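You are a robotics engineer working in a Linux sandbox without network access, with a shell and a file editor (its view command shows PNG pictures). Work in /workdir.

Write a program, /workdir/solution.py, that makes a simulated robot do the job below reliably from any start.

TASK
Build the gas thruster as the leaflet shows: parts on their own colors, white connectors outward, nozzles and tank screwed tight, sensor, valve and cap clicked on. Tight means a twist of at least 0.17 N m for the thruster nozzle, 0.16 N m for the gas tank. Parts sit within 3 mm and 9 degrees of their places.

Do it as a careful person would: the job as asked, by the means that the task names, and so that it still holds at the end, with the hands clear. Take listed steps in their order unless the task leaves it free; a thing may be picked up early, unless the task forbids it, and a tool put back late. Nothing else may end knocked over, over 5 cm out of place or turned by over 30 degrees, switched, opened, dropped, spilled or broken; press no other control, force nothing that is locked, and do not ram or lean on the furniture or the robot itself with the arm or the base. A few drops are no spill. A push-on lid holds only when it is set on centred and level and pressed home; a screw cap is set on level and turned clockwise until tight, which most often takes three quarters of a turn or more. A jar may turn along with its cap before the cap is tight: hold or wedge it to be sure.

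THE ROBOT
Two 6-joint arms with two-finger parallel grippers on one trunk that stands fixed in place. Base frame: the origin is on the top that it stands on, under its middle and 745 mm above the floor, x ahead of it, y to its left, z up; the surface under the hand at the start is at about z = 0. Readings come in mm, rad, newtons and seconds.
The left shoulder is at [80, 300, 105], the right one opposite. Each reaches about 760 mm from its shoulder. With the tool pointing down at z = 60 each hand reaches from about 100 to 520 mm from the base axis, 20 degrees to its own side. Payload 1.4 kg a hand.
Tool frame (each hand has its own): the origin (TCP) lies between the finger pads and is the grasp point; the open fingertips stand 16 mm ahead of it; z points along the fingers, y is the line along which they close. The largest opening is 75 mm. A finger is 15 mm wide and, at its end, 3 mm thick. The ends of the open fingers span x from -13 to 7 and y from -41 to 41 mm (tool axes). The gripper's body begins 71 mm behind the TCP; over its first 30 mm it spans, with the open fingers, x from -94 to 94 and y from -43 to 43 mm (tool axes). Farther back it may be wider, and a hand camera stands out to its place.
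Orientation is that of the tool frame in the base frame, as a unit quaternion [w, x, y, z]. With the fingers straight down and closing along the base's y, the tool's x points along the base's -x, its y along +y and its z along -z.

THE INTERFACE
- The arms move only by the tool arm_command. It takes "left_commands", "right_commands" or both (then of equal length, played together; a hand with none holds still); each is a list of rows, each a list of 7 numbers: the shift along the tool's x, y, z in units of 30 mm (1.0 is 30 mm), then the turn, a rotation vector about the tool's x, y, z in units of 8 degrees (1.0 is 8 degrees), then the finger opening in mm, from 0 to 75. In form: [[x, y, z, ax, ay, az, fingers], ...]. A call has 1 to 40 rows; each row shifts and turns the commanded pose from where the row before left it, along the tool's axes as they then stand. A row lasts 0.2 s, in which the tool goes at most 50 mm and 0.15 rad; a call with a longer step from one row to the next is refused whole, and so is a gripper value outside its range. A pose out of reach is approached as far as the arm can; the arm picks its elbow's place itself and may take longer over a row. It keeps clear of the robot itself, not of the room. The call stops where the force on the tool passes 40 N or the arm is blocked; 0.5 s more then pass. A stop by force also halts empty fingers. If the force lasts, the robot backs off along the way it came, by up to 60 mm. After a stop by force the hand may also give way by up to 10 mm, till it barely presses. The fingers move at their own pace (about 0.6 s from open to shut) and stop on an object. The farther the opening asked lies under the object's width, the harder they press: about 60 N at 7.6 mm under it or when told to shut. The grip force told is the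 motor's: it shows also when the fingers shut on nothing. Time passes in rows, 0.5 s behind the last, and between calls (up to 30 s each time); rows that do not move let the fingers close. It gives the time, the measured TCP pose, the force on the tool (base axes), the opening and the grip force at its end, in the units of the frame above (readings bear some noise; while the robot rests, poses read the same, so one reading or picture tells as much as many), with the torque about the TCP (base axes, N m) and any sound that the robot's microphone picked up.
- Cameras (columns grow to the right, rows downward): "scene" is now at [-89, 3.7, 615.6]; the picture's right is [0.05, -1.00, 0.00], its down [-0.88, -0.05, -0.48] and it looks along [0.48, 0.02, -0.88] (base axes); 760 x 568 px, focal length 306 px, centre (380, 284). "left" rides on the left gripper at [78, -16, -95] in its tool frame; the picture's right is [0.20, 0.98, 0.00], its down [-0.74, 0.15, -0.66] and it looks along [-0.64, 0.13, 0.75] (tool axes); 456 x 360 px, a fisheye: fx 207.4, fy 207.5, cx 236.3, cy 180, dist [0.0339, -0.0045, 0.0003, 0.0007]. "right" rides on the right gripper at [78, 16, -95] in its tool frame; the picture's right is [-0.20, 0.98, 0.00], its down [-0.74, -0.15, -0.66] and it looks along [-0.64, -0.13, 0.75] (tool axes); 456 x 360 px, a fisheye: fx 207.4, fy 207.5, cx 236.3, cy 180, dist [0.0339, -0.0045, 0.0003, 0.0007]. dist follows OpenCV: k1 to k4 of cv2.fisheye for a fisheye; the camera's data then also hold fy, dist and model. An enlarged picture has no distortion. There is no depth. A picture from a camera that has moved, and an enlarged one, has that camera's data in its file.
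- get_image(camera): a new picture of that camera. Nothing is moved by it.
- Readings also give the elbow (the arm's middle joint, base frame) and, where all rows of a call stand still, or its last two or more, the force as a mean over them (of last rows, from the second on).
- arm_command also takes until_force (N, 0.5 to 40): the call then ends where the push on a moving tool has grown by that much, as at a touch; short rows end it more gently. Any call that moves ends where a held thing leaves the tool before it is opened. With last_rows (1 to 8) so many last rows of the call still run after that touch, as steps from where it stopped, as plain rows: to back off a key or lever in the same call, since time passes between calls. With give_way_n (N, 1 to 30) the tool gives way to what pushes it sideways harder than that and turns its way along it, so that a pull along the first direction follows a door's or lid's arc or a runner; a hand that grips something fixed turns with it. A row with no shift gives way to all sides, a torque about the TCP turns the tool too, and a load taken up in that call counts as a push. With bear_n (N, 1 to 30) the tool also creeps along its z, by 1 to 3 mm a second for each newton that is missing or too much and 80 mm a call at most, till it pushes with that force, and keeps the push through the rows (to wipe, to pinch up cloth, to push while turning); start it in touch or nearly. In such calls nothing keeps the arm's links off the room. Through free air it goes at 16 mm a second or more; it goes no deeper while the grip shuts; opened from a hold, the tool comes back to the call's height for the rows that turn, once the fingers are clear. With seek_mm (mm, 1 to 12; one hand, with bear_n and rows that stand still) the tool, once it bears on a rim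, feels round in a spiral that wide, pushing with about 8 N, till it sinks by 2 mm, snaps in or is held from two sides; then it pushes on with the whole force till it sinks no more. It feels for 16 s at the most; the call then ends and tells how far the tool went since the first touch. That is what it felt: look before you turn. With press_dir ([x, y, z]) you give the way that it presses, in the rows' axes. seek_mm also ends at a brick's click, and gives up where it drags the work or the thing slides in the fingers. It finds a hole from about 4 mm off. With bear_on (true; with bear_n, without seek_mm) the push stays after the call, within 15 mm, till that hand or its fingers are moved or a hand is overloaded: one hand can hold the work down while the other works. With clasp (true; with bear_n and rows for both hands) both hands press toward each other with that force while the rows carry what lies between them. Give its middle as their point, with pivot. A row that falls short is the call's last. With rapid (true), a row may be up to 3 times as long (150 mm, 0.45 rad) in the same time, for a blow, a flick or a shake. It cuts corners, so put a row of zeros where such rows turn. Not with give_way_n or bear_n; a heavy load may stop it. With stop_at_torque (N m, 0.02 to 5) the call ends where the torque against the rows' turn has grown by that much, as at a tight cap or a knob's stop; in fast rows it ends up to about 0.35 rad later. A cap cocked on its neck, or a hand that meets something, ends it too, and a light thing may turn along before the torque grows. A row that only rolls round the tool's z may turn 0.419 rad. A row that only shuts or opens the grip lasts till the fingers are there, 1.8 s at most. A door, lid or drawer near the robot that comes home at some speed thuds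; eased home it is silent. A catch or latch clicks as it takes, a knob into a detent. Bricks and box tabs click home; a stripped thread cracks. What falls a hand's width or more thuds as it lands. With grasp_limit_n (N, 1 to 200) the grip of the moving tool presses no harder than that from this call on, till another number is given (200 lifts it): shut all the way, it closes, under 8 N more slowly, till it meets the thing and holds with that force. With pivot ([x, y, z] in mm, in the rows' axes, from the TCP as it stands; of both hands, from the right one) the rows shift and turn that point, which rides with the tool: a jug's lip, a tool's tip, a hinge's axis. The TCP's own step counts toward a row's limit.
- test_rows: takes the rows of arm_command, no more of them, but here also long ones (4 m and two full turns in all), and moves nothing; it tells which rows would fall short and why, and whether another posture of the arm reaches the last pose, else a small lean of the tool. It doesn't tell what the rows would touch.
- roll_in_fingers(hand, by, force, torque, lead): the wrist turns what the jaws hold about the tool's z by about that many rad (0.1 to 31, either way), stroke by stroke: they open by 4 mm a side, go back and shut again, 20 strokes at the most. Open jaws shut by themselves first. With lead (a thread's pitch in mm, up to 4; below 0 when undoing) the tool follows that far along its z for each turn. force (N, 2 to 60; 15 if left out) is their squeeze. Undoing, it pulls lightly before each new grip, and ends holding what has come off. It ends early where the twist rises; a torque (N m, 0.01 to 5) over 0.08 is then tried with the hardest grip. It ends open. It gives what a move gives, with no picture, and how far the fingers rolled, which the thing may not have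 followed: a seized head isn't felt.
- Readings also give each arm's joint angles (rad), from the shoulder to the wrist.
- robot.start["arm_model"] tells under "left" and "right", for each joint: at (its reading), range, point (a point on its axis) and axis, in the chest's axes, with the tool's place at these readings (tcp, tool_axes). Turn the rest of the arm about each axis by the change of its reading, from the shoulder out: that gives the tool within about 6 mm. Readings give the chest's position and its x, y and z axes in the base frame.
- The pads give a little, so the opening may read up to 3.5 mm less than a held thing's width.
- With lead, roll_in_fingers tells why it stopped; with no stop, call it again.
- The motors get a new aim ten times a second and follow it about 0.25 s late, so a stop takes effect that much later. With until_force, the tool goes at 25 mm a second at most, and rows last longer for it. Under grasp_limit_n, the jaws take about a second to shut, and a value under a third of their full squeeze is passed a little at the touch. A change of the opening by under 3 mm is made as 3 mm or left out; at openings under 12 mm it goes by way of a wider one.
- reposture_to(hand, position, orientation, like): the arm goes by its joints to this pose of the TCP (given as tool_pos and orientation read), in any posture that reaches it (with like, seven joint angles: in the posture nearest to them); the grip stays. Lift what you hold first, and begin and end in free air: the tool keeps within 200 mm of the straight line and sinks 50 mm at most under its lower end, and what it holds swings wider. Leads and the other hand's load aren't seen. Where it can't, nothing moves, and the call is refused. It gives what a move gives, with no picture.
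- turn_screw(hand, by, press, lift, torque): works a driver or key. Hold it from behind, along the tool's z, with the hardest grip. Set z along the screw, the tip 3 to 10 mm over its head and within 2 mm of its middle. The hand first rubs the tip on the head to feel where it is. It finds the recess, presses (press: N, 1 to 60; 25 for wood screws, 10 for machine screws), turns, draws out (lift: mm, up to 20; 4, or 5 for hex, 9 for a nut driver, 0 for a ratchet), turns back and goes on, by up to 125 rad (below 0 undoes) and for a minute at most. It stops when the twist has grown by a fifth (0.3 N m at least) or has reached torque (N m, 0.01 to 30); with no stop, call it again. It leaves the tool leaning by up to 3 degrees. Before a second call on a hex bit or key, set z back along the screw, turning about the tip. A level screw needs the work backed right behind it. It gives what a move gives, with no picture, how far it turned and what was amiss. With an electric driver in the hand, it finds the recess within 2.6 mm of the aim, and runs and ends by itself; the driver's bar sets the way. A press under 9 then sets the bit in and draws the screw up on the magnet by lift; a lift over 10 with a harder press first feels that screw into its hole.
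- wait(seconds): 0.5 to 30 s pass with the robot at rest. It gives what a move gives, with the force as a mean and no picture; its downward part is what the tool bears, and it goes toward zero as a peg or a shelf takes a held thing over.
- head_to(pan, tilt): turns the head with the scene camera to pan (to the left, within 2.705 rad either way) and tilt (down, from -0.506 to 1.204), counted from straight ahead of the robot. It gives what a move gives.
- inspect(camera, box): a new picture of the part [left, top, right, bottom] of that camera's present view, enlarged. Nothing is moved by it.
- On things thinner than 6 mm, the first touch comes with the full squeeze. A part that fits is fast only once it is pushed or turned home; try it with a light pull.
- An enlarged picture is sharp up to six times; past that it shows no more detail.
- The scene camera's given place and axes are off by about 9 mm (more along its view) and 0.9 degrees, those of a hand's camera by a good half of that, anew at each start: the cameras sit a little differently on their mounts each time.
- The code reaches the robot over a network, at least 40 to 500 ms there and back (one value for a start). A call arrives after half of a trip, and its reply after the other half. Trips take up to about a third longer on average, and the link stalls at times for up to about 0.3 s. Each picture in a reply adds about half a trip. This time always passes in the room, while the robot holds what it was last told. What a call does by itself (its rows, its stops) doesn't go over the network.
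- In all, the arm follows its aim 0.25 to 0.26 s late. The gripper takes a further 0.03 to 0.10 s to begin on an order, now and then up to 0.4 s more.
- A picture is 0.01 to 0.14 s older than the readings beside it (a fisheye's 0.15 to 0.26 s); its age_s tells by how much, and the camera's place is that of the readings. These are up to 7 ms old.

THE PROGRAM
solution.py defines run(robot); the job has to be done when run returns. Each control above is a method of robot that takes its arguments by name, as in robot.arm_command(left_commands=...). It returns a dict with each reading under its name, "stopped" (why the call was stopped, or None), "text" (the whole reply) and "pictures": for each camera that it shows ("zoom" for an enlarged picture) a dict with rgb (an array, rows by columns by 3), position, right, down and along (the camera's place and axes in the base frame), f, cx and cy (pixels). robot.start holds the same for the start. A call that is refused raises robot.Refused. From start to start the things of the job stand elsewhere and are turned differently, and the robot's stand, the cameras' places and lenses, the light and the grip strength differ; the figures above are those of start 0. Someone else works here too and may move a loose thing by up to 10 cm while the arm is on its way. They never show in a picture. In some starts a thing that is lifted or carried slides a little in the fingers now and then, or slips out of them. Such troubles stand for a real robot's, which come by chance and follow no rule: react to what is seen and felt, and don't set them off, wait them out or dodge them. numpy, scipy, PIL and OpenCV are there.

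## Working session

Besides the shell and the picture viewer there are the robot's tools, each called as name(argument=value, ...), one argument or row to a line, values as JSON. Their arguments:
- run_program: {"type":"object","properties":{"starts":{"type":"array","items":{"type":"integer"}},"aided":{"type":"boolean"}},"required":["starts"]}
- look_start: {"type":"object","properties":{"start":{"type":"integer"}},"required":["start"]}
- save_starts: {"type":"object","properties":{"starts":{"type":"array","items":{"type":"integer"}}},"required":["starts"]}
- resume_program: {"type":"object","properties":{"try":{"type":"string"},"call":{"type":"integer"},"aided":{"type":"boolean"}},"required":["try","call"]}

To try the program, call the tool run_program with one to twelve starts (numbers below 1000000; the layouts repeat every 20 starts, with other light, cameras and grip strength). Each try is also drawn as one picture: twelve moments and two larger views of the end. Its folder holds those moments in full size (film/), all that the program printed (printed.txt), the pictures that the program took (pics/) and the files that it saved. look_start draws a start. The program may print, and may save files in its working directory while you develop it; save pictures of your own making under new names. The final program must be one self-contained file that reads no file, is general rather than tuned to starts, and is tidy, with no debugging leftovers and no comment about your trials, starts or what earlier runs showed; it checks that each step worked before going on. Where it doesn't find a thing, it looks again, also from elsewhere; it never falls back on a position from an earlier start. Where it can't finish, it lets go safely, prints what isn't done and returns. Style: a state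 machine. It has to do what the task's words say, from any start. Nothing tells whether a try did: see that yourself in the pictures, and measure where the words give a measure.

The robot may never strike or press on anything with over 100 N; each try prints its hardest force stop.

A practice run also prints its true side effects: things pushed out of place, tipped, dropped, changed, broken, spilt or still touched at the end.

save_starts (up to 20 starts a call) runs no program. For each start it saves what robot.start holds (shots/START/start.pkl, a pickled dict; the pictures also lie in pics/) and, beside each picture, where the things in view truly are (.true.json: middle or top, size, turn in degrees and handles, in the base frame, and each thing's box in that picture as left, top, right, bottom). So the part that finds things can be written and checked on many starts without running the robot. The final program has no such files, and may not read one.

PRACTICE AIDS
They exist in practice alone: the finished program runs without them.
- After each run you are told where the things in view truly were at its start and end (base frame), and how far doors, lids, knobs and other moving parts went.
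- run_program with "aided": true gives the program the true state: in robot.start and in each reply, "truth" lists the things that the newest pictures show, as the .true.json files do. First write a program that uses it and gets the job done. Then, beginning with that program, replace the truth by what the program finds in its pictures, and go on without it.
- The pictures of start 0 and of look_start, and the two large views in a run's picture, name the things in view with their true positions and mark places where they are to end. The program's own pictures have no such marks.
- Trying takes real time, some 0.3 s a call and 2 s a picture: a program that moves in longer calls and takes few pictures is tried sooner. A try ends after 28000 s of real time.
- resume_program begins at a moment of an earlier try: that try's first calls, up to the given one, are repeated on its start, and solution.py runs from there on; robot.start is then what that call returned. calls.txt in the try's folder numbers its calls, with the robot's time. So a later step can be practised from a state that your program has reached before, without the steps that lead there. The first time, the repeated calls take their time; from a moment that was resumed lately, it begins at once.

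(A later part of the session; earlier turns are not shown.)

```bash
cd /workdir && cat src/50_robot.py src/60_world.py
```

```text
# ---------------------------------------------------------------- the robot

DEAD_BAND = np.array([2.0, 3.5, 3.0, 3.0, 3.5, 3.5]) / 1000  # rad by which a joint trails its aim
STIFFNESS = np.array([80.0, 80.0, 80.0, 10.0, 10.0, 10.0])  # N m per rad that it lags
READING_NOISE, JOINT_NOISE = spread(0.1, 0.06), 0.0005


class Trouble(Exception):
    """A step did not go as it should."""


class Lost(Trouble):
    """A thing is not where it was believed to be."""

    def __init__(self, thing, how="is not where it was"):
        super().__init__(f"the {thing.kind.name} {how}")
        self.thing = thing


class Rig:
    """The robot's calls, its newest readings and what is believed of its errors."""

    def __init__(self, robot):
        self.robot, self.readings, self.belief = robot, robot.start, Belief()
        self.snaps = 0  # how many have been heard
        self.head = Head(self)
        self.arms = [Arm(self, "left"), Arm(self, "right")]

    def call(self, name, **arguments):
        try:
            reply = getattr(self.robot, name)(**arguments)
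        except self.robot.Refused as refusal:
            raise Trouble(f"{name} was refused: {refusal}") from refusal
        if "left_tool_pos" in reply:
            self.readings = reply
        self.snaps += "snap" in str(reply.get("heard"))
        return reply


class Camera:
    """A camera whose true place follows from the told one and from its errors in the belief."""

    def __init__(self, rig, name):
        self.rig, self.name = rig, name
        data = rig.robot.start["pictures"][name]
        self.lens, self.limits = Lens(data), np.array(data["rgb"].shape[1::-1])

    @property
    def errors(self):
        return self.rig.belief[self]

    def develop(self, data):
        picture = Picture(data)
        picture.camera, picture.locate = self, self.locator(picture.frame)
        picture.frame = picture.locate(self.errors)
        return picture

    def whole(self):
        return self.develop(self.rig.call("get_image", camera=self.name)["pictures"][self.name])

    def zoom(self, pixel, half):
        """An enlarged picture round a pixel; half is half its height in pixels of the plain view."""
        limits = self.limits
        half = np.minimum(max(half, np.max(limits / self.aspect) / 12) * self.aspect, limits / 2)
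        pixel = np.clip(pixel, half, limits - half)
        corners = [int(round(value)) for value in (*(pixel - half), *(pixel + half))]
        return self.develop(self.rig.call("inspect", camera=self.name, box=corners)["pictures"]["zoom"])

    def look(self, point, radius):
        """An enlarged picture of a ball in the room."""
        local = carry(inverse(self.view), point)
        rim = local + radius * np.array([heading(angle) for angle in np.arange(8) * math.tau / 8])
        pixels = self.lens.project(rim)
        return self.zoom(self.lens.project(local), np.max(np.ptp(pixels, axis=0) / self.aspect) / 2)


class Head(Camera):
    aspect = np.array([4 / 3, 1])

    def __init__(self, rig):
        super().__init__(rig, "scene")
        self.told = camera_frame(rig.robot.start["pictures"]["scene"])
        rig.belief.reset(self, np.zeros(6), spread((6, 6, 10), 0.8))

    @property
    def view(self):
        return self.locator(self.told)(self.errors)

    def turn(self, pan, tilt):
        if abs(self.rig.readings["head pan, tilt"][0] - pan) > 0.05:
            self.rig.call("head_to", pan=float(pan), tilt=float(tilt))
            self.whole()

    def locator(self, told):
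        self.told = told
        return lambda errors: told @ nudged(np.eye(4), errors)


class Arm(Camera):
    """One arm with its hand and camera. Joints are as they are read; poses are the true ones."""
    aspect = np.ones(2)

    def __init__(self, rig, name):
        super().__init__(rig, name)
        self.chain = Chain(rig.robot.start, name)
        self.mount = inverse(self.told_tool) @ camera_frame(rig.robot.start["pictures"][name])
        rig.belief.reset(self, ARM_ERRORS, ARM_DEVIATION)
        self.aim, self.aim_known, self.calibrated = self.joints, False, False
        self.opening, self.load, self.grip = 75.0, None, None  # grip: the load's pose in the tool

    def reading(self, name):
        return self.rig.readings[f"{self.name}_{name}"]

    @property
    def told_tool(self):
        w, x, y, z = self.reading("orientation")
        return pose(self.reading("tool_pos"), Rotation.from_quat([x, y, z, w]).as_matrix())

    @property
    def joints(self):
        return self.refined(self.told_tool)

    def refined(self, told_tool):
        """The joint readings, made finer with a told pose of the tool."""
        rough = np.array(self.reading("joint angles"))[JOINTS]
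        tool, points, axes = self.chain.forward(rough)
        gains = np.hstack([np.cross(axes, tool[:3, 3] - points), axes]) / READING_NOISE
        error = difference(told_tool, tool) / READING_NOISE
        return rough + np.linalg.solve(gains @ gains.T + np.eye(6) / JOINT_NOISE ** 2, gains @ error)

    @property
    def tool(self):
        return self.forward(self.joints)[0]

    @property
    def view(self):
        return self.tool @ self.true_mount(self.errors)

    def true_mount(self, errors):
        return self.mount @ nudged(np.eye(4), errors[MOUNT])

    def foot_error(self, errors):
        return nudged(pose(self.chain.foot), errors[FOOT]) @ pose(-self.chain.foot)

    def locator(self, told):
        joints = self.refined(told @ inverse(self.mount))
        return lambda errors: self.forward(joints, errors)[0] @ self.true_mount(errors)

    def forward(self, joints, errors=None):
        """The tool's true pose and the joints' true points."""
        errors = self.errors if errors is None else errors
        tools, points, _ = self.chain.forward(joints + errors[OFFSETS] + errors[SAG] * self.chain.loads(joints))
        foot = self.foot_error(errors)
        return foot @ tools, carry(foot, points)

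    def solve(self, targets):
        """Joints that put the tool truly at these poses, and their room (below 0: out of reach)."""
        errors = self.errors
        joints, miss = self.chain.solve(inverse(self.foot_error(errors)) @ np.asarray(targets))
        joints = joints - errors[OFFSETS]
        joints = joints - errors[SAG] * self.chain.loads(joints)
        return joints, np.where(miss < 0.5, self.chain.room(joints), -1.0)

    def blockers(self):
        """The parts of the hand that may hide things from a camera."""
        tool, gap = self.tool, self.reading("finger_gap")
        return [(BODY_SHAPE, tool)] + [(shape, tool @ pose((0, side * gap / 2, 0)))
                                       for side, shape in FINGER_SHAPES.items()]

    def take_aim(self):
        """Command the pose that the tool has: the aim is then known, and the hand bears on nothing."""
        joints = self.joints
        try:
            self.rig.call("reposture_to", hand=self.name, position=list(self.reading("tool_pos")),
                          orientation=list(self.reading("orientation")),
                          like=list(self.reading("joint angles")))
            self.aim, self.aim_known = joints, True
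        except Trouble:
            self.aim = self.joints

    def in_rows(self, postures):
        """The postures, with more put in where a step is too long for one row."""
        tools, result = self.chain.forward(postures)[0], [postures[0]]
        for index in range(1, len(postures)):
            twist = difference(tools[index], tools[index - 1])
            count = math.ceil(max(np.linalg.norm(twist[:3]) / 46, np.linalg.norm(twist[3:]) / 0.147, 1e-3))
            result.extend(np.linspace(postures[index - 1], postures[index], count + 1)[1:])
        return np.array(result)

    def follow(self, postures, rest=0):
        """Aim at the postures, one a row, and then rest for some rows; gives the last reply."""
        if not self.aim_known:
            self.take_aim()
        postures = self.in_rows(np.vstack([self.aim, *postures]))
        postures = np.vstack([postures, np.repeat(postures[-1:], rest, 0)])
        tools = self.chain.forward(postures)[0]
        steps = [inverse(before) @ after for before, after in zip(tools, tools[1:])]
        rows = [[*(step[:3, 3] / 30).round(6).tolist(),
                 *(np.degrees(rotation_vector(step[:3, :3])) / 8).round(6).tolist(), float(self.opening)]
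                for step in steps]
        for first in range(0, len(rows), 40):
            reply = self.rig.call("arm_command", **{f"{self.name}_commands": rows[first:first + 40]})
            self.aim = postures[min(first + 40, len(rows))]
            if reply["stopped"]:
                self.aim, self.aim_known = self.joints, False
                break
        if self.load and (self.reading("finger_gap") < 4 or "left the tool" in str(reply["stopped"])):
            raise Lost(self.load, "has left the fingers")
        return reply

    def move(self, postures, rest=0):
        """Follow the postures where nothing should stop the arm."""
        stopped = self.follow(postures, rest)["stopped"]
        if stopped:
            raise Trouble(f"the {self.name} arm stopped: {stopped}")

    def trace(self, tools):
        """Postures that lead the tool through these poses, ahead of the joints' friction."""
        postures, room = self.solve(tools)
        if room.min() < 0:
            raise Trouble(f"the {self.name} arm cannot reach that far")
        before = np.vstack([self.joints, self.joints, postures[:-2]])[:len(postures)]
        return postures + DEAD_BAND * np.clip((postures - before) / 0.003, -1, 1)

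    def slide(self, target, step=8.0, rest=0):
        """Go straight to a pose nearby, by so many mm a row."""
        tool = self.tool
        twist = difference(target, tool)
        count = math.ceil(max(np.linalg.norm(twist[:3]) / step, np.linalg.norm(twist[3:]) / 0.08, 1e-3))
        self.move(self.trace([nudged(tool, twist * (index + 1) / count) for index in range(count)]), rest)

    @property
    def gains(self):
        """The tool's twist per rad of each joint."""
        tool, points, axes = self.chain.forward(self.joints + self.errors[OFFSETS])
        return np.hstack([np.cross(axes, tool[:3, 3] - points), axes]).T

    @property
    def lead(self):
        """The twist from where the tool is to where it is aimed."""
        return self.gains @ (self.aim - self.joints)

    def nudge(self, *twists):
        """Shift the aim by a small twist, or to each of several in turn."""
        self.move([self.aim + np.linalg.solve(self.gains, twist) for twist in twists])

    def settle(self, target, tolerance=0.8, tries=5):
        """Correct until the tool rests within the tolerance of the target."""
        for _ in range(tries):
            if self.distance(target) < tolerance:
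                break
            self.nudge(CORRECTION * np.clip(difference(target, self.tool), -spread(3, 2), spread(3, 2)))

    def distance(self, target):
        twist = difference(target, self.tool)
        return max(np.linalg.norm(twist[:3]), 40 * np.linalg.norm(twist[3:]))

    def yielding(self, point, force, torque=0.0):
        """By how much the aim has to lead the joints to push down (N) and turn clockwise (N m) at a point."""
        moment = np.cross(point - self.tool[:3, 3], -force * UP) / 1000 - torque * UP
        torques = self.gains.T @ np.concatenate([-force * UP / 1000, moment])
        return torques * (1 / STIFFNESS + self.errors[SAG])

    def ease_to(self, aim, rest=0):
        """Shift the aim of a blocked arm in small steps; gives the reply."""
        count = math.ceil(np.abs(aim - self.aim).max() / 0.02 + 1e-3)
        return self.follow(np.linspace(self.aim, aim, count + 1)[1:], rest)

    def set_fingers(self, opening):
        self.opening = opening
        self.follow([], rest=2)


CORRECTION = np.array([0.7, 0.7, 0.7, 0.4, 0.4, 0.4])  # the share of an error that a nudge takes back
# ---------------------------------------------------------------- the world

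CELLS = grid(np.arange(-150, 900, 15), np.arange(-960, 961, 15), [0.0])  # of the table


class Thing:
    """The manifold, the leaflet or a part. A loose one has its x, y and yaw in the belief."""

    def __init__(self, world, kind, frame, deviation=40.0, merit=1.0):
        self.world, self.kind, self.merit = world, kind, merit
        self.put(frame, deviation)

    def put(self, frame, deviation):
        self.seat = None  # its pose on the manifold, once it sits there
        self.screwed = 0.0  # how far it has been turned down its thread
        level = frame[:3, 0] if abs(frame[2, 0]) < 0.7 else np.cross(frame[:3, 1], UP)
        place = [frame[0, 3], frame[1, 3], math.atan2(level[1], level[0])]
        self.rest = inverse(self.placed(place, np.eye(4))) @ frame
        self.world.rig.belief.reset(self, place, self.deviation(deviation))

    @property
    def turns(self):
        """Whether it looks different when it is turned on the spot."""
        return not self.kind.round or (self.seat is None and abs(self.rest[2, 2]) < 0.7)

    def deviation(self, distance):
        return [distance, distance, distance / 40 if self.turns else 1e-6]

    def loosen(self, distance):
        self.world.rig.belief.loosen(self, self.deviation(distance))

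    @property
    def doubt(self):
        """How far from where it is believed to be it is looked for."""
        return float(np.clip(6 + 2.5 * self.world.rig.belief.deviation(self)[:2].max(), 12, 30))

    def placed(self, place, rest):
        return upright(place[0], place[1], 0, place[2]) @ rest

    @property
    def holder(self):
        return next((arm for arm in self.world.rig.arms if arm.load is self), None)

    @property
    def frame(self):
        if self.holder:
            return self.holder.tool @ self.holder.grip
        if self.seat is not None:
            return self.world.manifold.frame @ self.seat
        return self.placed(self.world.rig.belief[self], self.rest)

    @property
    def centre(self):
        return carry(self.frame, (0, 0, min(self.kind.height, 30 + self.kind.height / 4) / 2))


class World:
    """What is known of the things on the table."""

    def __init__(self, rig):
        self.rig, self.manifold, self.leaflet, self.parts = rig, None, None, []
        self.fixtures = [column(48, 0, 40, (-90, 0)), column(30, 0, 700, (-90, 0))]  # the head's pole
        self.bare = np.zeros(len(CELLS), bool)  # the cells in which nothing was seen
        self.seen = []  # points where parts have stood
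        self.tumbled = set()  # kinds of which a part may have fallen over
        self.misses = []  # points where a part was not when the hand came for it
        self.snags = []  # poses of the tool with which something went wrong

    @property
    def things(self):
        return [thing for thing in (self.manifold, self.leaflet) if thing] + self.parts

    @property
    def loose_parts(self):
        return [part for part in self.parts if part.seat is None]

    def lacking(self, merit=0.0):
        """The kinds of which not all parts are known, with at least this merit."""
        return {kind for kind, count in KIT.items()
                if sum(part.kind is kind and part.merit > merit for part in self.parts) < count}

    def forget(self, part):
        """Strike out a part that is not where it was; it may have fallen over."""
        self.misses.append(part.centre)
        self.tumbled.add(part.kind)
        self.parts.remove(part)

    def snag_cost(self, tool):
        """What speaks against a pose of the tool: that much the same has gone wrong before."""
        return 6 * sum(np.all(np.abs(difference(tool, snag)) < spread(12, 12)) for snag in self.snags)

    def covers(self, points, margin):
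        """Which points lie over the stretch of table between the arms and the kit, or within margin."""
        corners = [arm.chain.foot for arm in self.rig.arms] + self.seen + [thing.centre for thing in self.things]
        planes = ConvexHull(np.array(corners)[:, :2]).equations
        return (points[:, :2] @ planes[:, :2].T + planes[:, 2]).max(1) < margin

    def assembly(self):
        """The manifold with all that sits on it."""
        return Group([(MANIFOLD.shape, np.eye(4))]
                     + [(part.kind.shape, part.seat) for part in self.parts if part.seat is not None])

    def blockers(self, camera, point=None, size=0.0, ignoring=()):
        """What may hide something of that size at a point from a camera; with no point, anything."""
        eye, found = camera.view[:3, 3], []
        for thing in self.things:
            off = thing.centre - eye
            if point is not None:
                off = off - (point - eye) * np.clip(off @ (point - eye) / np.sum((point - eye) ** 2), 0, 1)
            if thing not in ignoring and (point is None or np.linalg.norm(off) < 0.8 * (size + thing.kind.size) + 15):
                found.append((thing.kind.shape, thing.frame))
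        for arm in self.rig.arms:
            found += arm.blockers() if arm is camera else [(Shape([Balls(limb_balls(arm))]), np.eye(4))]
        return found

    def blockers_of(self, camera, thing):
        together = [part for part in self.parts if part.seat is not None] if thing is self.manifold else []
        return self.blockers(camera, thing.centre, thing.kind.size, [thing, *together])

    def bulks(self, ignoring=()):
        return self.fixtures + [bulk.at(thing.frame) for thing in self.things for bulk in thing.kind.bulks
                                if thing not in ignoring and not thing.holder]

    def obstacles(self, arm, ignoring=()):
        bulks = self.bulks(ignoring)
        for other in self.rig.arms:
            if other is not arm:
                balls = arm_balls(other, *other.forward(other.joints[None]), other.opening)[0]
                bulks += [column(r + 32, z - r - 32, z + r + 32, (x, y)) for x, y, z, r in balls if r > 17]
                bulks.append(column(80, 0, 150, other.chain.foot[:2]))
        return bulks

    def observe(self, picture, thing, found):
        """Take a sighting into the belief; gives the thing's pose as that picture has it."""
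        seen = inverse(picture.frame) @ found.frame
        lever = np.eye(6)
        lever[:3, 3:] = -np.cross(np.eye(3), found.frame[:3, 3] - picture.eye)
        noise = np.linalg.inv(found.information + np.diag(spread(1e-4, 1)))
        noise += lever @ np.diag(spread(0.5, 0.12) ** 2) @ lever.T
        if thing is not self.manifold:
            sight = np.concatenate([found.frame[:3, 3] - picture.eye, np.zeros(3)])
            noise += np.outer(sight, sight) * 0.012 ** 2 + np.diag(spread(0.2, 2.5) ** 2)

        def residual(errors, place):
            return difference(picture.locate(errors) @ seen, thing.placed(place, thing.rest))

        if not self.rig.belief.update([picture.camera, thing], residual, noise):
            thing.loosen(40)
            if not self.rig.belief.update([picture.camera, thing], residual, noise, gate=45):
                return None
        picture.frame = picture.locate(picture.camera.errors)
        return picture.frame @ seen


def load_balls(arm):
    """Balls over what the hand holds, in the tool's frame."""
    if arm.load is None:
        return None
    balls = part_balls(arm.load.kind)
    return np.hstack([carry(arm.grip, balls[:, :3]), balls[:, 3:]])


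def arm_balls(arm, tools, points, opening, load=None):
    """For each posture, balls (x, y, z, radius) that fill the arm, its hand and a load's balls."""
    local = hand_balls(opening, arm.mount)
    local = local if load is None else np.vstack([load, local])
    centres = local[:, :3] @ tools[:, :3, :3].transpose(0, 2, 1) + tools[:, None, :3, 3]
    links = [(1, part, 40) for part in (0.3, 0.5, 0.75)] + [(2, part, 46) for part in (0, 0.25, 0.5, 0.75)]
    links += [(3, 0, 42), (3, 1, 42)]
    along = [points[:, joint] * (1 - part) + points[:, joint + 1] * part for joint, part, _ in links]
    centres = np.concatenate([np.stack(along, 1), centres], 1)
    radii = np.concatenate([[radius for *_, radius in links], local[:, 3]])
    return np.concatenate([centres, np.broadcast_to(radii[:, None], (*centres.shape[:2], 1))], 2)


def limb_balls(arm):
    """Balls that fill an arm as it stands, from its foot to its fingers."""
    tools, points = arm.forward(arm.joints[None])
    shoulder, elbow, *wrist = points[0, 1:]
    along = unit(wrist[0] - elbow)
    crook = elbow + 14 * along + 58 * unit(np.cross(along, np.cross(elbow - shoulder, along)))
    corners = np.column_stack([[arm.chain.foot + 30 * UP, shoulder, elbow, crook, *wrist],
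                               (38, 32, 40, 38, 30, 42, 36)])
    links = [np.linspace(first, last, 10) for first, last in zip(corners, corners[1:])]
    return np.vstack([*links, arm_balls(arm, tools, points, arm.reading("finger_gap"))[0, 9:]])


def gaps(arm, joints, opening, obstacles, load=None, horizon=30.0):
    """For each posture, the gaps to the table, to the arm itself and to each obstacle."""
    tools, points = arm.forward(joints)
    balls = arm_balls(arm, tools, points, opening, load)
    centres, radii = balls[..., :3], balls[0, :, 3]
    result = np.full((len(joints), 2 + len(obstacles)), horizon)
    result[:, 0] = (centres[..., 2] - np.where(radii > 2, radii, 0)).min(1)
    shoulder = np.broadcast_to(arm.chain.foot + [[0, 0, 35], [0, 0, 105]], (len(joints), 2, 3))
    own = np.concatenate([shoulder, centres[:, :7]], 1)
    large = np.flatnonzero(radii > 5)[9:]
    apart = np.linalg.norm(centres[:, large, None] - own[:, None], axis=-1) - radii[large, None]
    body = centres[:, -6] - arm.chain.foot
    palm = (tools @ PALM.T)[:, :3].transpose(0, 2, 1) - TRUNK
    palm[..., 2] = np.maximum(palm[..., 2], 0)
    result[:, 1] = np.min([(apart - OWN_RADII).min((1, 2)), np.linalg.norm(palm, axis=-1).min(1) - 126,
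                           corner_distance(np.hypot(body[:, 0], body[:, 1]) - 148, body[:, 2] - 270)], 0)
    middles = (centres.min(0) + centres.max(0)) / 2
    reaches = np.linalg.norm(centres - middles, axis=-1).max(0) + radii + horizon
    for index, bulk in enumerate(obstacles):
        near = bulk.distance(middles) < reaches
        if near.any():
            result[:, 2 + index] = (bulk.distance(centres[:, near]) - radii[near]).min(1)
    return np.minimum(result, horizon)


OWN_RADII = np.array([62, 63, 45, 42, 42, 46, 40, 35, 25])
PALM = np.array([[-38, 0, -54, 1], [17, 0, -76, 1]])  # points of the tool that the robot keeps off its trunk
TRUNK = np.array([-45, 0, 107])
```

```bash
cd /workdir && cat src/80_planning.py
```

```text
# ---------------------------------------------------------------- planning

TOOL_DOWN = pose(matrix=np.diag([-1.0, 1.0, -1.0]))
SPINS = 24  # ways round a round part that are tried
TILT_STEP = 9
TRANSIT = np.array([0.0, -0.1, 1.6, 1.05, math.pi / 2, 0.0])
PARKED = np.array([0.0, -0.72, 2.0, 1.4, math.pi / 2, 0.0])
STROKE_COST = 5.0  # the most that a pose within a screwing stroke may cost
LEG_COST = 5.0  # of setting a part down and taking it anew
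FAR = 620.0  # a part beyond this that cannot be gripped is drawn nearer before the assembly grows in the way
DRAG, DRAG_DEPTH = 100.0, 16.0  # how far a part is drawn, and how far under its top the fingertips then aim


@dataclass(frozen=True)
class Grasp:
    """The tool at a part. Angles are in degrees; with a tilt above 0 the camera sinks."""
    kind: Kind
    level: float
    depth: float
    tilt: int
    spin: int
    slant: int = 0  # by so much the closing fingers turn a coil

    @property
    def across(self):
        """Whether the fingers close on a coil's connector."""
        return not self.kind.round and self.spin % 180 != 0

    @property
    def width(self):
        return 33 if self.across else self.kind.width

    @property
    def opening(self):
        return self.width + 12 + abs(self.slant) // 4

    @property
    def point(self):
        return np.array([4.5 * self.across, 0, self.level])

    def frame(self):
        return (upright(*self.point, math.radians(self.spin + self.slant)) @ TOOL_DOWN
                @ pose(matrix=rotation((0, -math.radians(self.tilt), 0))) @ pose((0, 0, -self.depth)))

    def family(self, lean=0):
        """Grasps of one family hold a part alike."""
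        return self.level, self.depth, (self.tilt + lean) % 360, 0 if self.kind.round else self.spin


@dataclass
class Touch:
    """The shut fingertips just over a part, in place of a grasp."""
    frame: np.ndarray
    opening = 0


@functools.cache
def grasps_for(kind, purpose):
    """The grasps with which to "take", "set" down or "fit" a kind of part."""
    spins = range(0, 360, 360 // SPINS if kind.round else 90)
    if purpose == "fit":
        choices = kind.levels[:1 if kind.round else 2], [PADS], range(-36, 46, TILT_STEP), spins
    else:
        slants = (0, -20, 20) if purpose == "take" and not kind.round else (0,)
        choices = kind.levels, [PADS, TIPS], range(-180, 180, TILT_STEP), spins, slants
    return [Grasp(kind, *choice) for choice in itertools.product(*choices)]


@dataclass
class Hold:
    """An arm's way to hold a part at a place."""
    arm: Arm
    grasp: Grasp
    place: np.ndarray
    way: np.ndarray  # the shift that takes the fingers clear
    cost: float
    seat: Seat = None
    stroke: float = 0.0  # how far the part can be turned clockwise from there

    @property
    def tool(self):
        return self.place @ self.grasp.frame

    @property
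    def opening(self):
        return self.grasp.opening - (4 if self.seat else 0)


def find_holds(world, kind, place, purpose, part=None, seat=None):
    """The best hold of each arm and family at a place, which may be that of a part or a seat."""
    grasps = grasps_for(kind, purpose)
    tools = place @ np.array([grasp.frame for grasp in grasps])
    openings = np.array([grasp.opening - (4 if seat else 0) for grasp in grasps])
    usable = (np.abs(tools[:, 2, 1]) < 0.12) & (tools[:, 2, 2] < -0.5)
    top = carry(place, (0, 0, kind.height / 2))[2] + max(kind.height, kind.width) / 2
    ways = 8 * UP - tools[:, :3, 2] * np.minimum(top - tools[:, 2, 3:] + 26, 70)
    if seat:
        ways[:] = max(seat.entry, kind.height - kind.levels[0] + 22) * UP
    tilts, holds = np.degrees(np.arccos(np.clip(-tools[:, 2, 2], -1, 1))), {}
    for arm in world.rig.arms:
        if np.linalg.norm(place[:3, 3] - arm.chain.foot) > 790:
            continue
        costs, obstacles = np.full(len(grasps), np.inf), world.obstacles(arm, [part])
        for opening in set(openings[usable]):
            group = usable & (openings == opening)
            costs[group] = rate_ways(arm, tools[group], ways[group], opening, obstacles)
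        for index in np.flatnonzero(np.isfinite(costs)):
            grasp, stroke = grasps[index], 0
            cost = costs[index] + (tilts[index] / (12 if seat else 30)) ** 1.5 + 2 * grasp.across
            cost += 0.5 * (grasp.level != kind.levels[0]) + 2 * (grasp.depth != PADS) + 3 * (grasp.slant != 0)
            cost += world.snag_cost(tools[index])
            if seat and seat.pitch:
                ahead = costs[index - index % SPINS + (index - np.arange(1, 15)) % SPINS]
                stroke = int(np.argmin(np.append(ahead < STROKE_COST, False)))
                cost += 16 / stroke + np.mean(ahead[:stroke]) / 2 if stroke > 1 else np.inf
            key = (arm, grasp.family())
            if cost < (holds[key].cost if key in holds else np.inf):
                holds[key] = Hold(arm, grasp, place, ways[index], cost, seat, stroke * math.tau / SPINS)
    return holds


def rate_ways(arm, tools, ways, opening, obstacles):
    """What it costs to move the tool from each pose along its way; infinite where it cannot."""
    costs, live = np.zeros(len(tools)), np.arange(len(tools))
    for part in (0, 1, 0.5):
        poses = tools[live].copy()
        poses[:, :3, 3] += part * ways[live]
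        joints, room = arm.solve(poses)
        live, joints, room = live[room > 0.07], joints[room > 0.07], room[room > 0.07]
        if len(live) == 0:
            break
        gap = gaps(arm, joints, opening, obstacles)
        cost = 0.08 / room + 0.3 * np.maximum(1.1 - joints[:, 2], 0) / (joints[:, 2] - 0.2) * 4
        cost += 3 * np.exp(-np.maximum(gap[:, 1:], 0) / 5).sum(1) + 0.05 * joints[:, 5] ** 2
        costs[live] = np.maximum(costs[live], cost)
        live = live[gap.min(1) > 1.5]
    result = np.full(len(tools), np.inf)
    result[live] = costs[live]
    return result


def room_at(world, points):
    """How far points of the table are from anything that is known or was seen there."""
    room = np.min([bulk.distance(points) for bulk in world.bulks()], 0)
    return np.minimum(room, cKDTree(CELLS[~world.bare]).query(points)[0] + 15) * world.covers(points, 0)


def free_spots(world):
    """Clear spots on the table that suit the one arm, the other and both."""
    feet = np.array([arm.chain.foot for arm in world.rig.arms])
    points = grid(np.arange(100, 640, 30), np.arange(-630, 640, 30), [10.0])
    room = room_at(world, points)
    points, room = points[room > 50], room[room > 50]
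    awkward = np.abs(np.linalg.norm(points[:, None] - feet, axis=-1) - 400) ** 2 / 300
    spots = []
    for scores in (np.minimum(room, 130) - part for part in (awkward.max(1), *awkward.T) for _ in range(2)):
        for spot in spots:
            scores[np.linalg.norm(points - spot, axis=1) < 90] = -np.inf
        if np.isfinite(scores).any():
            spots.append(points[np.argmax(scores)])
    return spots


@dataclass
class Leg:
    """A part's next journey: how it is taken, and how it is then fitted or set down."""
    part: Thing
    take: Hold
    leave: Hold
    cost: float = 0.0
    tries: int = 0  # at entering the seat
    snaps: int = 0  # how many had been heard before the last try
    spin: int = None  # the side from which the part counts as held

    def adopt(self, hold):
        """A round part is alike from all sides, so let it count as held from the side that a hold has."""
        if self.part.kind.round:
            turn = (self.take.grasp.spin if self.spin is None else self.spin) - hold.grasp.spin
            hold.arm.grip, self.spin = hold.arm.grip @ upright(0, 0, 0, math.radians(turn)), hold.grasp.spin


def plan_leg(world, seats):
    """The first leg of the cheapest way to bring a part to one of these seats."""
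    for part in world.loose_parts:
        far = all(np.linalg.norm(part.centre - arm.chain.foot) > FAR for arm in world.rig.arms)
        if far and not find_holds(world, part.kind, part.frame, "take", part):
            with contextlib.suppress(Trouble):
                return plan_drag(world, [part])
    takes, onward = {}, {}
    for seat in seats:
        ends = onward.setdefault(seat.kind, {})
        for key, hold in find_holds(world, seat.kind, world.manifold.frame @ seat.home, "fit", seat=seat).items():
            ends[key] = min(ends.get(key, (np.inf,)), (hold.cost, hold), key=lambda end: end[0])
    for part in world.parts:
        if part.kind in onward and part.seat is None:
            takes[part] = find_holds(world, part.kind, part.frame, "take", part)

    def cheapest():
        legs = [Leg(part, hold, onward[part.kind][key][1], hold.cost + onward[part.kind][key][0])
                for part, holds in takes.items() for key, hold in holds.items() if key in onward[part.kind]]
        return min(legs, key=lambda leg: leg.cost, default=Leg(None, None, None, np.inf))

    for lying in (False, True):
        for kind, ends in onward.items():
            least = min((cost for cost, _ in ends.values()), default=np.inf)
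            if cheapest().cost > least + LEG_COST + (30 if lying else 4):
                extend_by_stops(find_stops(world, kind, lying), ends)
    return cheapest() if cheapest().part else plan_drag(world, takes)


def plan_drag(world, parts):
    """How to draw one of these parts, which lie too far off or too close to something, to a better place."""
    legs = []
    for part, arm, angle in itertools.product(parts, world.rig.arms, np.arange(12) * math.tau / 12):
        shift, balls = DRAG * heading(angle), carry(part.frame, part_balls(part.kind)[:, :3])
        swept = balls + np.linspace(0, 1, 8)[:, None, None] * shift
        room = np.min([bulk.distance(swept).min(1) for bulk in world.bulks([part])], 0)
        if room.min() < min(room[0] - 1, 10):
            continue
        tools, costs = touches(arm, part, balls, heading(angle))
        low, ways = pose(-DRAG_DEPTH * UP) @ tools, 25 * UP - 40 * tools[:, :3, 2]
        obstacles, goal = world.obstacles(arm, [part]), part.centre + shift
        costs += np.maximum(*(rate_ways(arm, low, way, 0, obstacles) for way in (ways, 0 * ways + shift)))
        costs += abs(np.linalg.norm(goal - arm.chain.foot) - 400) / 10 - min(room_at(world, goal[None])[0], 70) / 8
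        for index in np.flatnonzero(np.isfinite(costs)):
            touch = Touch(inverse(part.frame) @ tools[index])
            holds = [Hold(arm, touch, place, ways[index], 0.0) for place in (part.frame, shifted(part.frame, shift))]
            legs.append(Leg(part, *holds, costs[index] + world.snag_cost(tools[index])))
    if not legs:
        raise Trouble(f"no way is found to bring the {next(iter(parts)).kind.name} to its place")
    return min(legs, key=lambda leg: leg.cost)


def touches(arm, part, balls, along):
    """Poses with the fingertips just over a part's back, or over a collar's inside, and their costs."""
    back = along * (np.max((part.centre - balls) @ along) + 7)
    points = [part.centre - back] + [part.centre + 14 * along] * (part.kind is COLLAR and not part.turns)
    bearing, top = math.atan2(*(part.centre - arm.chain.foot)[1::-1]), balls[:, 2].max() + 4
    angles = np.radians(grid((0, 25, 45, 54, 63), range(-90, 91, 45), range(-40, 41, 20)))
    tools = [upright(*point[:2], top, bearing + turn) @ TOOL_DOWN @ pose(matrix=rotation((0, -lean, 0)))
             @ upright(0, 0, -16, roll) for point in points for lean, roll, turn in angles]
    return np.array(tools), np.concatenate([np.abs(angles) @ (1, 0, 2) + 15 * index for index in range(len(points))])


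def plan_regrip(world, part, seat):
    """How to take hold again of a part that is on its seat."""
    holds = find_holds(world, part.kind, part.frame, "fit", part, seat)
    if not holds:
        raise Trouble(f"the {part.kind.name} cannot be gripped on its seat")
    hold = min(holds.values(), key=lambda one: one.cost)
    return Leg(part, hold, hold)


def plan_stop(world, leg):
    """Where to set down the part of a leg that cannot be gone on with."""
    key = leg.take.arm, leg.take.grasp.family()
    holds = [stop[key] for stop in find_stops(world, leg.part.kind, False) if key in stop]
    return min(holds, key=lambda hold: hold.cost, default=leg.take)


def find_stops(world, kind, lying):
    """For places where a part may be set down, maybe also on its side, the holds that it has there."""
    rests = [np.eye(4)] + lying * resting_poses(kind)[1:2 if kind.round else 3]
    return [find_holds(world, kind, upright(spot[0], spot[1], 0, yaw) @ rest, "set")
            for spot in free_spots(world) for rest in rests
            for yaw in np.arange(1 if kind.round and rest[2, 2] > 0.7 else 6) * math.tau / 6]


def extend_by_stops(stops, onward):
    """Add the holds that lead on by way of setting the part down."""
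    for _ in range(3):
        for holds in stops:
            rest = LEG_COST + min((hold.cost + onward[key][0] for key, hold in holds.items() if key in onward),
                                  default=np.inf)
            for hold, lean in itertools.product(holds.values(), (0, -TILT_STEP, TILT_STEP)):
                key, cost = (hold.arm, hold.grasp.family(lean)), hold.cost + rest + 3 * (lean != 0)
                if cost < onward.get(key, (np.inf,))[0]:
                    onward[key] = cost, hold


def rows_between(arm, first, last):
    """Postures from one to the other, close enough for a row each, easing in and out."""
    probes = first + np.linspace(0, 1, 9)[:, None] * (last - first)
    tools = arm.chain.forward(probes)[0]
    twists = np.array([difference(after, before) for before, after in zip(tools, tools[1:])])
    rows = 8 * max(np.linalg.norm(twists[:, :3], axis=1).max() / 38,
                   np.linalg.norm(twists[:, 3:], axis=1).max() / 0.135, 0.01)
    speeds = np.array([0.5, *np.ones(max(0, math.ceil(rows) - 1)), 0.5])
    return first + (np.cumsum(speeds) / speeds.sum())[:, None] * (last - first)


def escapes(arm, joints):
    """Postures that lie higher and nearer to the arm's foot than this one."""
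    tool = arm.forward(joints)[0]
    outward = unit((tool[:3, 3] - arm.chain.foot) * (1, 1, 0))
    poses = [nudged(tool, np.concatenate([rise * UP - back * outward, lean * np.cross(outward, UP)]))
             for rise, back, lean in ((30, 0, 0), (65, 0, 0), (105, 0, 0), (40, 30, 0.1), (75, 40, 0.25),
                                      (120, 20, 0.4), (110, 110, 0.1), (70, 150, -0.15), (60, -40, 0))]
    postures, room = arm.solve(poses)
    raised = [[joints[0], shoulder, *TRANSIT[2:5], joints[5]] for shoulder in (-0.1, -0.45)]
    return [joints, *postures[room > 0.05], *np.array(raised)]


def plan_path(world, arm, goal):
    """Postures, one a row, that take the arm and its load to the goal clear of everything."""
    obstacles, load = world.obstacles(arm), load_balls(arm)
    opening = max(arm.opening, arm.reading("finger_gap"))
    start = arm.joints
    ends = arm.forward(np.array([start, goal]))[0][:, :3, 3]
    end_gaps = gaps(arm, np.array([start, goal]), opening, obstacles, load)

    def is_free(first, last, margin):
        postures = rows_between(arm, first, last)
        postures = np.vstack([postures, (postures + np.vstack([first, postures[:-1]])) / 2])
        away = np.linalg.norm(arm.forward(postures)[0][:, None, :3, 3] - ends, axis=-1)
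        needed = np.minimum((end_gaps - 1.5 + away[..., None] / 8).min(1), margin)
        needed[:, 1] = np.minimum(needed[:, 1], 4)
        return (gaps(arm, postures, opening, obstacles, load) >= needed).all()

    for margin in (28, 18, 9):
        if is_free(start, goal, margin):
            return rows_between(arm, start, goal)
        outs = [way for way in escapes(arm, start) if is_free(start, way, margin)]
        ins = [way for way in escapes(arm, goal) if is_free(way, goal, margin)]
        routes = [[start, out, back, goal] for out in outs for back in ins]
        for route in sorted(routes, key=lambda stops: np.abs(np.diff(stops, axis=0)[:, :5]).sum()):
            if is_free(route[1], route[2], margin):
                return np.vstack([rows_between(arm, first, last) for first, last in zip(route, route[1:])
                                  if first is not last])
    raise Trouble(f"the {arm.name} arm finds no clear way")


def viewpoints(world, arm, count):
    """Postures, as unlike each other as may be, from which the hand's camera sees the manifold."""
    centre = world.manifold.centre
    toward = centre - arm.chain.foot
    poses = []
    for turn, reach, tilt, lean, roll in itertools.product(
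            (-0.6, -0.3, 0, 0.3, 0.6), (190, 260, 330, 400, 470), (0, 0.35, 0.7), (-0.3, 0, 0.3),
            (-1.5, -0.7, 0, 0.7, 1.5)):
        bearing = math.atan2(toward[1], toward[0]) + turn
        frame = upright(*(arm.chain.foot + reach * heading(bearing))[:2], 135, bearing) @ TOOL_DOWN
        poses.append(frame @ pose(matrix=rotation((0, -tilt, 0)) @ rotation((lean, 0, 0)) @ rotation((0, 0, roll))))
    poses = np.array(poses)
    cameras = poses @ arm.mount
    local = np.einsum("nij,ni->nj", cameras[:, :3, :3], centre - cameras[:, :3, 3])
    distance, pixels = np.linalg.norm(local, axis=1), arm.lens.project(local)
    rim = 207 * 75 / distance
    seen = (np.abs(pixels[:, 0] - 236) + rim < 170) & (pixels[:, 1] - rim > 20) & (pixels[:, 1] + rim < 205)
    seen &= world.covers(poses[:, :3, 3], 40)
    joints, room = arm.solve(poses[seen])
    joints, distance = joints[room > 0.1], distance[seen][room > 0.1]
    clear = gaps(arm, joints, arm.opening, world.obstacles(arm), horizon=40)
    clear = (clear[:, 2:].min(1) > 30) & (clear[:, 1] > 10)
    joints, distance = joints[clear], distance[clear]
    joints = joints[distance < max(330, np.sort(distance)[:25].max())]
    chosen = [joints[np.argmin(distance[distance < max(330, np.sort(distance)[:25].max())])]]
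    while len(chosen) < count:
        apart = np.linalg.norm((joints[:, None] - chosen) * (2, 1, 1, 1, 2, 0.7), axis=-1).min(1)
        chosen.append(joints[np.argmax(apart)])
    return [chosen[0], *sorted(chosen[1:], key=lambda posture: posture[5])]
```

```bash
cd /workdir && cat src/85_handling.py src/87_fitting.py
```

```text
# ---------------------------------------------------------------- handling

TOUCH = 3.0  # mm by which the aim lies under the tool when it bears lightly on something


def go(world, arm, posture):
    """Take the arm to a posture by a clear way."""
    arm.move(plan_path(world, arm, posture), rest=2)
    arm.aim_known = False
    if np.abs(arm.joints - posture).max() > 0.06:
        raise Trouble(f"the {arm.name} arm fell short")


def travel(world, arm, tool):
    joints, room = arm.solve([tool])
    if room[0] < 0:
        raise Trouble(f"the {arm.name} arm cannot reach that far")
    go(world, arm, joints[0])


def park(world, arm, swing=None):
    """Fold the arm up over its foot, turned outward by swing or about as it stands, if there is room."""
    outward = np.sign(arm.chain.foot[1]) * arm.chain.axes[0, 2]
    swing = np.clip(outward * arm.joints[0], 0, 1.5) if swing is None else swing
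    changes = np.linspace(-1, 1, 11)
    postures = PARKED + np.outer(outward * (swing + changes), np.eye(6)[0])
    room = gaps(arm, postures, arm.opening, world.obstacles(arm), load_balls(arm), 20)[:, 2:].min(1)
    posture = postures[np.argmax(room - 10 * np.abs(changes))]
    if np.abs(arm.joints - posture).max() > 0.06:
        go(world, arm, posture)


def vantages(world, thorough):
    """Bring the cameras to one viewpoint after another; yields the camera that is to look."""
    rig = world.rig
    yield rig.head
    pan, tilt = rig.robot.start["head pan, tilt"]
    near = rig.arms[int((world.manifold.centre[1] if world.manifold else pan) < 0)]
    views = [(0.0, 0.0, 0), (1.5, 0.0, 0), (-0.6, -0.6, 0), (0.7, 0.4, 0)]
    for own, other, turn in views + thorough * [(0.0, 0.0, 0.7), (0.0, 0.0, -0.7), (0.3, -0.3, 0)]:
        for arm in rig.arms:
            with contextlib.suppress(Trouble):
                park(world, arm, own if arm is near else other)
        rig.head.turn(pan + turn, tilt)
        yield rig.head
        yield from (arm for arm in rig.arms if thorough and arm.calibrated and not turn)


def calibrate(world, arm):
    """Learn an arm's errors from looks at the manifold."""
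    seen = 0
    for posture in viewpoints(world, arm, 8):
        try:
            go(world, arm, posture)
            check(world, arm, world.manifold, *((40, 4) if seen < 1 else (20, 2)))
            seen += 1
        except Trouble:
            continue
    if seen < 5:
        raise Lost(world.manifold, f"is not seen well by the {arm.name} hand")
    arm.calibrated = True


def seat_views(world, arm):
    """Yields where the hand is, and then at other viewpoints of the manifold."""
    yield
    for posture in viewpoints(world, arm, 4):
        go(world, arm, posture)
        yield


def close_on(arm, part, grasp):
    """Shut the fingers on a part; they square it and centre it between them."""
    arm.set_fingers(0)
    if not grasp.width - 5 < arm.reading("finger_gap") < grasp.width + 2:
        raise Lost(part, "did not come between the fingers")
    grip = inverse(arm.tool) @ part.frame @ pose(grasp.point)
    closing = grip[:3, :3] @ heading(math.radians(grasp.spin + 90))
    grip = nudged(grip, np.array([0, -grip[1, 3], 0, *np.cross(closing, (0, 1, 0))]))
    arm.load, arm.grip = part, grip @ pose(-grasp.point)


def reach_for(world, part, hold):
    """Bring the fingers to a part, as it is seen from close by."""
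    arm = hold.arm
    arm.opening = hold.opening
    travel(world, arm, shifted(hold.tool, hold.way))
    check(world, arm, world.manifold if hold.seat else part)
    if not hold.seat and np.linalg.norm(difference(part.frame, hold.place)[3:]) > 0.4:
        raise Trouble(f"the {part.kind.name} lies another way than it seemed")
    tool = part.frame @ hold.grasp.frame
    if arm.distance(shifted(tool, hold.way)) > 3:
        arm.slide(shifted(tool, hold.way))
    arm.slide(shifted(tool, 0.3 * hold.way))
    arm.slide(tool, 4.0)
    arm.settle(tool)
    if arm.distance(tool) > 4:
        raise Lost(part, "or something by it is in the way of the fingers")


def drag(arm, shift, way):
    """Bear lightly on what is under the fingertips, draw it over the table and leave it."""
    down = -DRAG_DEPTH * UP
    path = np.vstack([np.linspace(0, down, 5)[1:], np.linspace(down, down + shift, 20),
                      np.linspace(down + shift, shift + way, 8)])
    arm.move(arm.trace([shifted(arm.tool, point) for point in path]), rest=2)


def lift(world, arm, way):
    """Raise the load from the table: straight up, or the way that the hand came if that is clearer."""
    tool, obstacles = arm.tool, world.obstacles(arm)

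    def clearance(shift):
        joints, room = arm.solve([shifted(tool, part * shift) for part in (0.3, 0.6, 1)])
        return gaps(arm, joints, arm.reading("finger_gap"), obstacles, load_balls(arm), 12)[:, 1:].min() \
            if room.min() > 0.04 else -np.inf

    way = max(50 * UP, 30 * UP + way / 2, way, key=clearance)
    arm.slide(shifted(tool, 8 * UP), 4.0)
    arm.slide(shifted(tool, way), 10.0, rest=2)


def let_go(arm, opening):
    """Stop bearing on the load and open the fingers."""
    arm.take_aim()
    arm.load = None
    arm.set_fingers(opening)


def withdraw(arm):
    """Draw the hand back from whatever is near its fingers, as far as the arm can."""
    tool = arm.tool
    for way in (-50 * tool[:3, 2] + 15 * UP, -30 * tool[:3, 2]):
        if tool[2, 3] < 150 and arm.solve([shifted(tool, way)])[1][0] > 0.02:
            return arm.slide(shifted(tool, way))


def foot_offset(arm, target):
    """Where the load's foot is, from where it would be with the tool at the target."""
    return ((arm.tool - target) @ arm.grip)[:3, 3]


def sink(arm, target, bottom, first=11):
    """Lower the load straight down until it rests, or to bottom; gives its height over the target."""
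    for step in itertools.chain([first], itertools.repeat(11, 8)):
        aimed = foot_offset(arm, target)[2] + arm.lead[2]
        drop = min(step, aimed - bottom)
        if drop < 0.5:
            break
        arm.nudge(*[np.array([0, 0, -part, 0, 0, 0]) for part in np.linspace(0, drop, math.ceil(drop / 3) + 1)[1:]])
        if arm.lead[2] < -TOUCH:
            break
    return foot_offset(arm, target)[2]


def set_down(world, hold):
    """Stand or lay the load on the table at a hold's place."""
    arm, part = hold.arm, hold.arm.load
    lowest = carry(hold.tool @ arm.grip, part_balls(part.kind)[:, :3])[:, 2].min() - 2
    tool = shifted(hold.tool, -lowest * UP)
    travel(world, arm, shifted(tool, hold.way))
    arm.slide(shifted(tool, 5 * UP), 6.0)
    sink(arm, tool, -9)
    shift = (arm.tool @ arm.grip - hold.place)[:3, 3] * (1, 1, 0)
    let_go(arm, hold.opening)
    part.put(shifted(hold.place, shift), 3.0)
    arm.slide(shifted(arm.tool, hold.way), rest=2)
    check(world, arm, part)


# ---------------------------------------------------------------- fitting

CLICK_FORCES = (11, 17, 23, 28, 32)  # N
THREAD = 4 * math.tau  # from the first bite until a nozzle or the tank is tight
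FINE_TURN = math.radians(7)
RESISTING, TIGHT = 0.18, 0.31  # N m as it is read, which is with up to 0.11 of the joints' friction


def seated_tool(arm, manifold, seat):
    return manifold @ seat.home @ inverse(arm.grip)


def line_up(world, arm, seat):
    """Hold the load over its seat and look at both; gives the tool's pose with the load at home."""
    for _ in range(3):
        if not check_load(world, arm):
            raise Trouble(f"the {seat.kind.name} does not sit in the fingers as it should")
        target = seated_tool(arm, check(world, arm, world.manifold), seat)
        if arm.distance(shifted(target, seat.entry * UP)) < 6:
            break
        arm.slide(shifted(target, seat.entry * UP), rest=2)
    return target


def wiggle(arm, target, reach):
    """Bear lightly and lead the load to and fro across the target, so that it drops into place."""
    middle = np.array([*-(foot_offset(arm, target) + arm.lead[:3])[:2], -TOUCH - arm.lead[2]])
    corners = [middle, *(middle + reach * heading(reach + 2.42 * index) for index in range(7)), middle]
    points = np.vstack([np.linspace(first, last, 4)[1:] for first, last in zip(corners, corners[1:])])
    turns = 0.09 * (not arm.load.kind.round) * np.sin(np.linspace(0, 2 * math.tau, len(points)))
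    arm.nudge(*[np.array([*point, 0, 0, turn]) for point, turn in zip(points, turns)])


def enter(world, arm, seat):
    """Lower the load onto its stem or stud, or into its bore, as far as it goes freely."""
    target = line_up(world, arm, seat)
    hover = shifted(target, (seat.guide + 3.5) * UP)
    arm.slide(hover, 4.0)
    arm.settle(hover, 0.6, 3)
    height, reach = sink(arm, target, seat.loose - 7, first=8), 7.0
    while height > seat.loose + 2.5:
        if seat.loose and not seat.pitch and reach > 8:
            break
        if reach > 10:
            if height < seat.loose + (4 if seat.kind.round else 8):
                break
            raise Trouble(f"the {seat.kind.name} sticks {height:.0f} mm over its seat")
        wiggle(arm, target, reach)
        if foot_offset(arm, target)[2] < height - 1.3:
            target = shifted(target, foot_offset(arm, target) * (1, 1, 0))
            height, reach = sink(arm, target, seat.loose - 7), 7.0
        else:
            reach += 1.0


def comes_off(arm):
    """Try the load with a light pull; if it follows, it stays lifted."""
    arm.take_aim()
    tool, joints = arm.tool, arm.joints
    arm.slide(shifted(tool, 6 * UP), 2.0, rest=1)
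    if arm.tool[2, 3] > tool[2, 3] + 3:
        return True
    arm.ease_to(joints)
    return False


def click(arm, snaps):
    """Press the load home, harder by degrees, until a snap more is heard or it holds against a pull."""
    joints, foot = arm.joints, arm.load.frame[:3, 3]
    for force in CLICK_FORCES:
        if arm.rig.snaps > snaps or arm.ease_to(joints + arm.yielding(foot, force), rest=2)["stopped"]:
            break
    if arm.rig.snaps == snaps and comes_off(arm):
        raise Trouble(f"the {arm.load.kind.name} does not click")


class Stroke:
    """The tool's way clockwise round the axis of the part that it holds."""

    def __init__(self, arm, hold):
        self.arm, self.part, self.length, self.pitch = arm, arm.load, hold.stroke, hold.seat.pitch
        self.axis, self.start = self.part.frame[:3, 3], shifted(arm.tool, -self.drop)
        self.swept = 0.0

    @property
    def drop(self):
        return -self.pitch * min(self.part.screwed, THREAD) / math.tau * UP

    def postures(self, angle, depth=0.0):
        turns = np.linspace(self.swept, angle, math.ceil(abs(angle - self.swept) / 0.14 + 1e-3) + 1)[1:]
        return self.arm.trace([pose(self.axis + self.drop - depth * UP) @ upright(0, 0, 0, -turn)
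                               @ pose(-self.axis) @ self.start for turn in turns])

    def advance(self, step, depth=0.0, force=0.0):
        """Turn the part on, aiming some mm too deep or bearing down with a force; gives the twist."""
        angle = min(self.swept + step, self.length + 0.5 * FINE_TURN)
        postures = self.postures(angle, depth) + self.arm.yielding(self.axis, force)
        if np.abs(postures[0] - self.arm.aim)[:5].max() > 0.04:
            self.arm.ease_to(self.arm.joints + self.arm.yielding(self.axis, force))
        self.arm.move(postures, rest=2 * (force > 0))
        swept = angle + wrap(-yaw_of(self.arm.tool @ inverse(self.start)) - angle)
        self.part.screwed, self.swept = self.part.screwed + swept - self.swept, swept
        return self.arm.reading("wrist_torque")[2]

    def begin_again(self, hold):
        """Open the fingers, turn back and grip anew."""
        let_go(self.arm, hold.opening)
        self.arm.move(self.postures(0.0))
        self.swept = 0.0
        close_on(self.arm, self.part, hold.grasp)


def screw(arm, hold):
    """Turn the load down its thread: by whole strokes at first, then in steps until it holds fast.

    Toward the end the hand bears down, so that the manifold does not turn along."""
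    arm.take_aim()
    part, stroke, firm = arm.load, Stroke(arm, hold), 0
    force = 3.0 if part.kind is TANK else 9.0
    limit = max(part.screwed, THREAD) + 1.5 * math.tau
    while part.screwed < limit:
        left = THREAD - part.screwed
        if stroke.swept > stroke.length - FINE_TURN:
            stroke.begin_again(hold)
        elif part.screwed < 2:
            stroke.advance(stroke.length, depth=7)
            if part.screwed >= 2 and comes_off(arm):
                raise Trouble(f"the thread of the {part.kind.name} does not take")
        elif left > 1.2 * math.tau:
            stroke.advance(stroke.length, depth=2)
        else:
            twist = stroke.advance(0.7 * FINE_TURN if firm else max(left / 5, FINE_TURN), force=force)
            firm = firm + (1 if twist > TIGHT else 0.1) if twist > RESISTING else 0
            if firm >= 2:
                return
    raise Trouble(f"the {part.kind.name} does not come tight")
```

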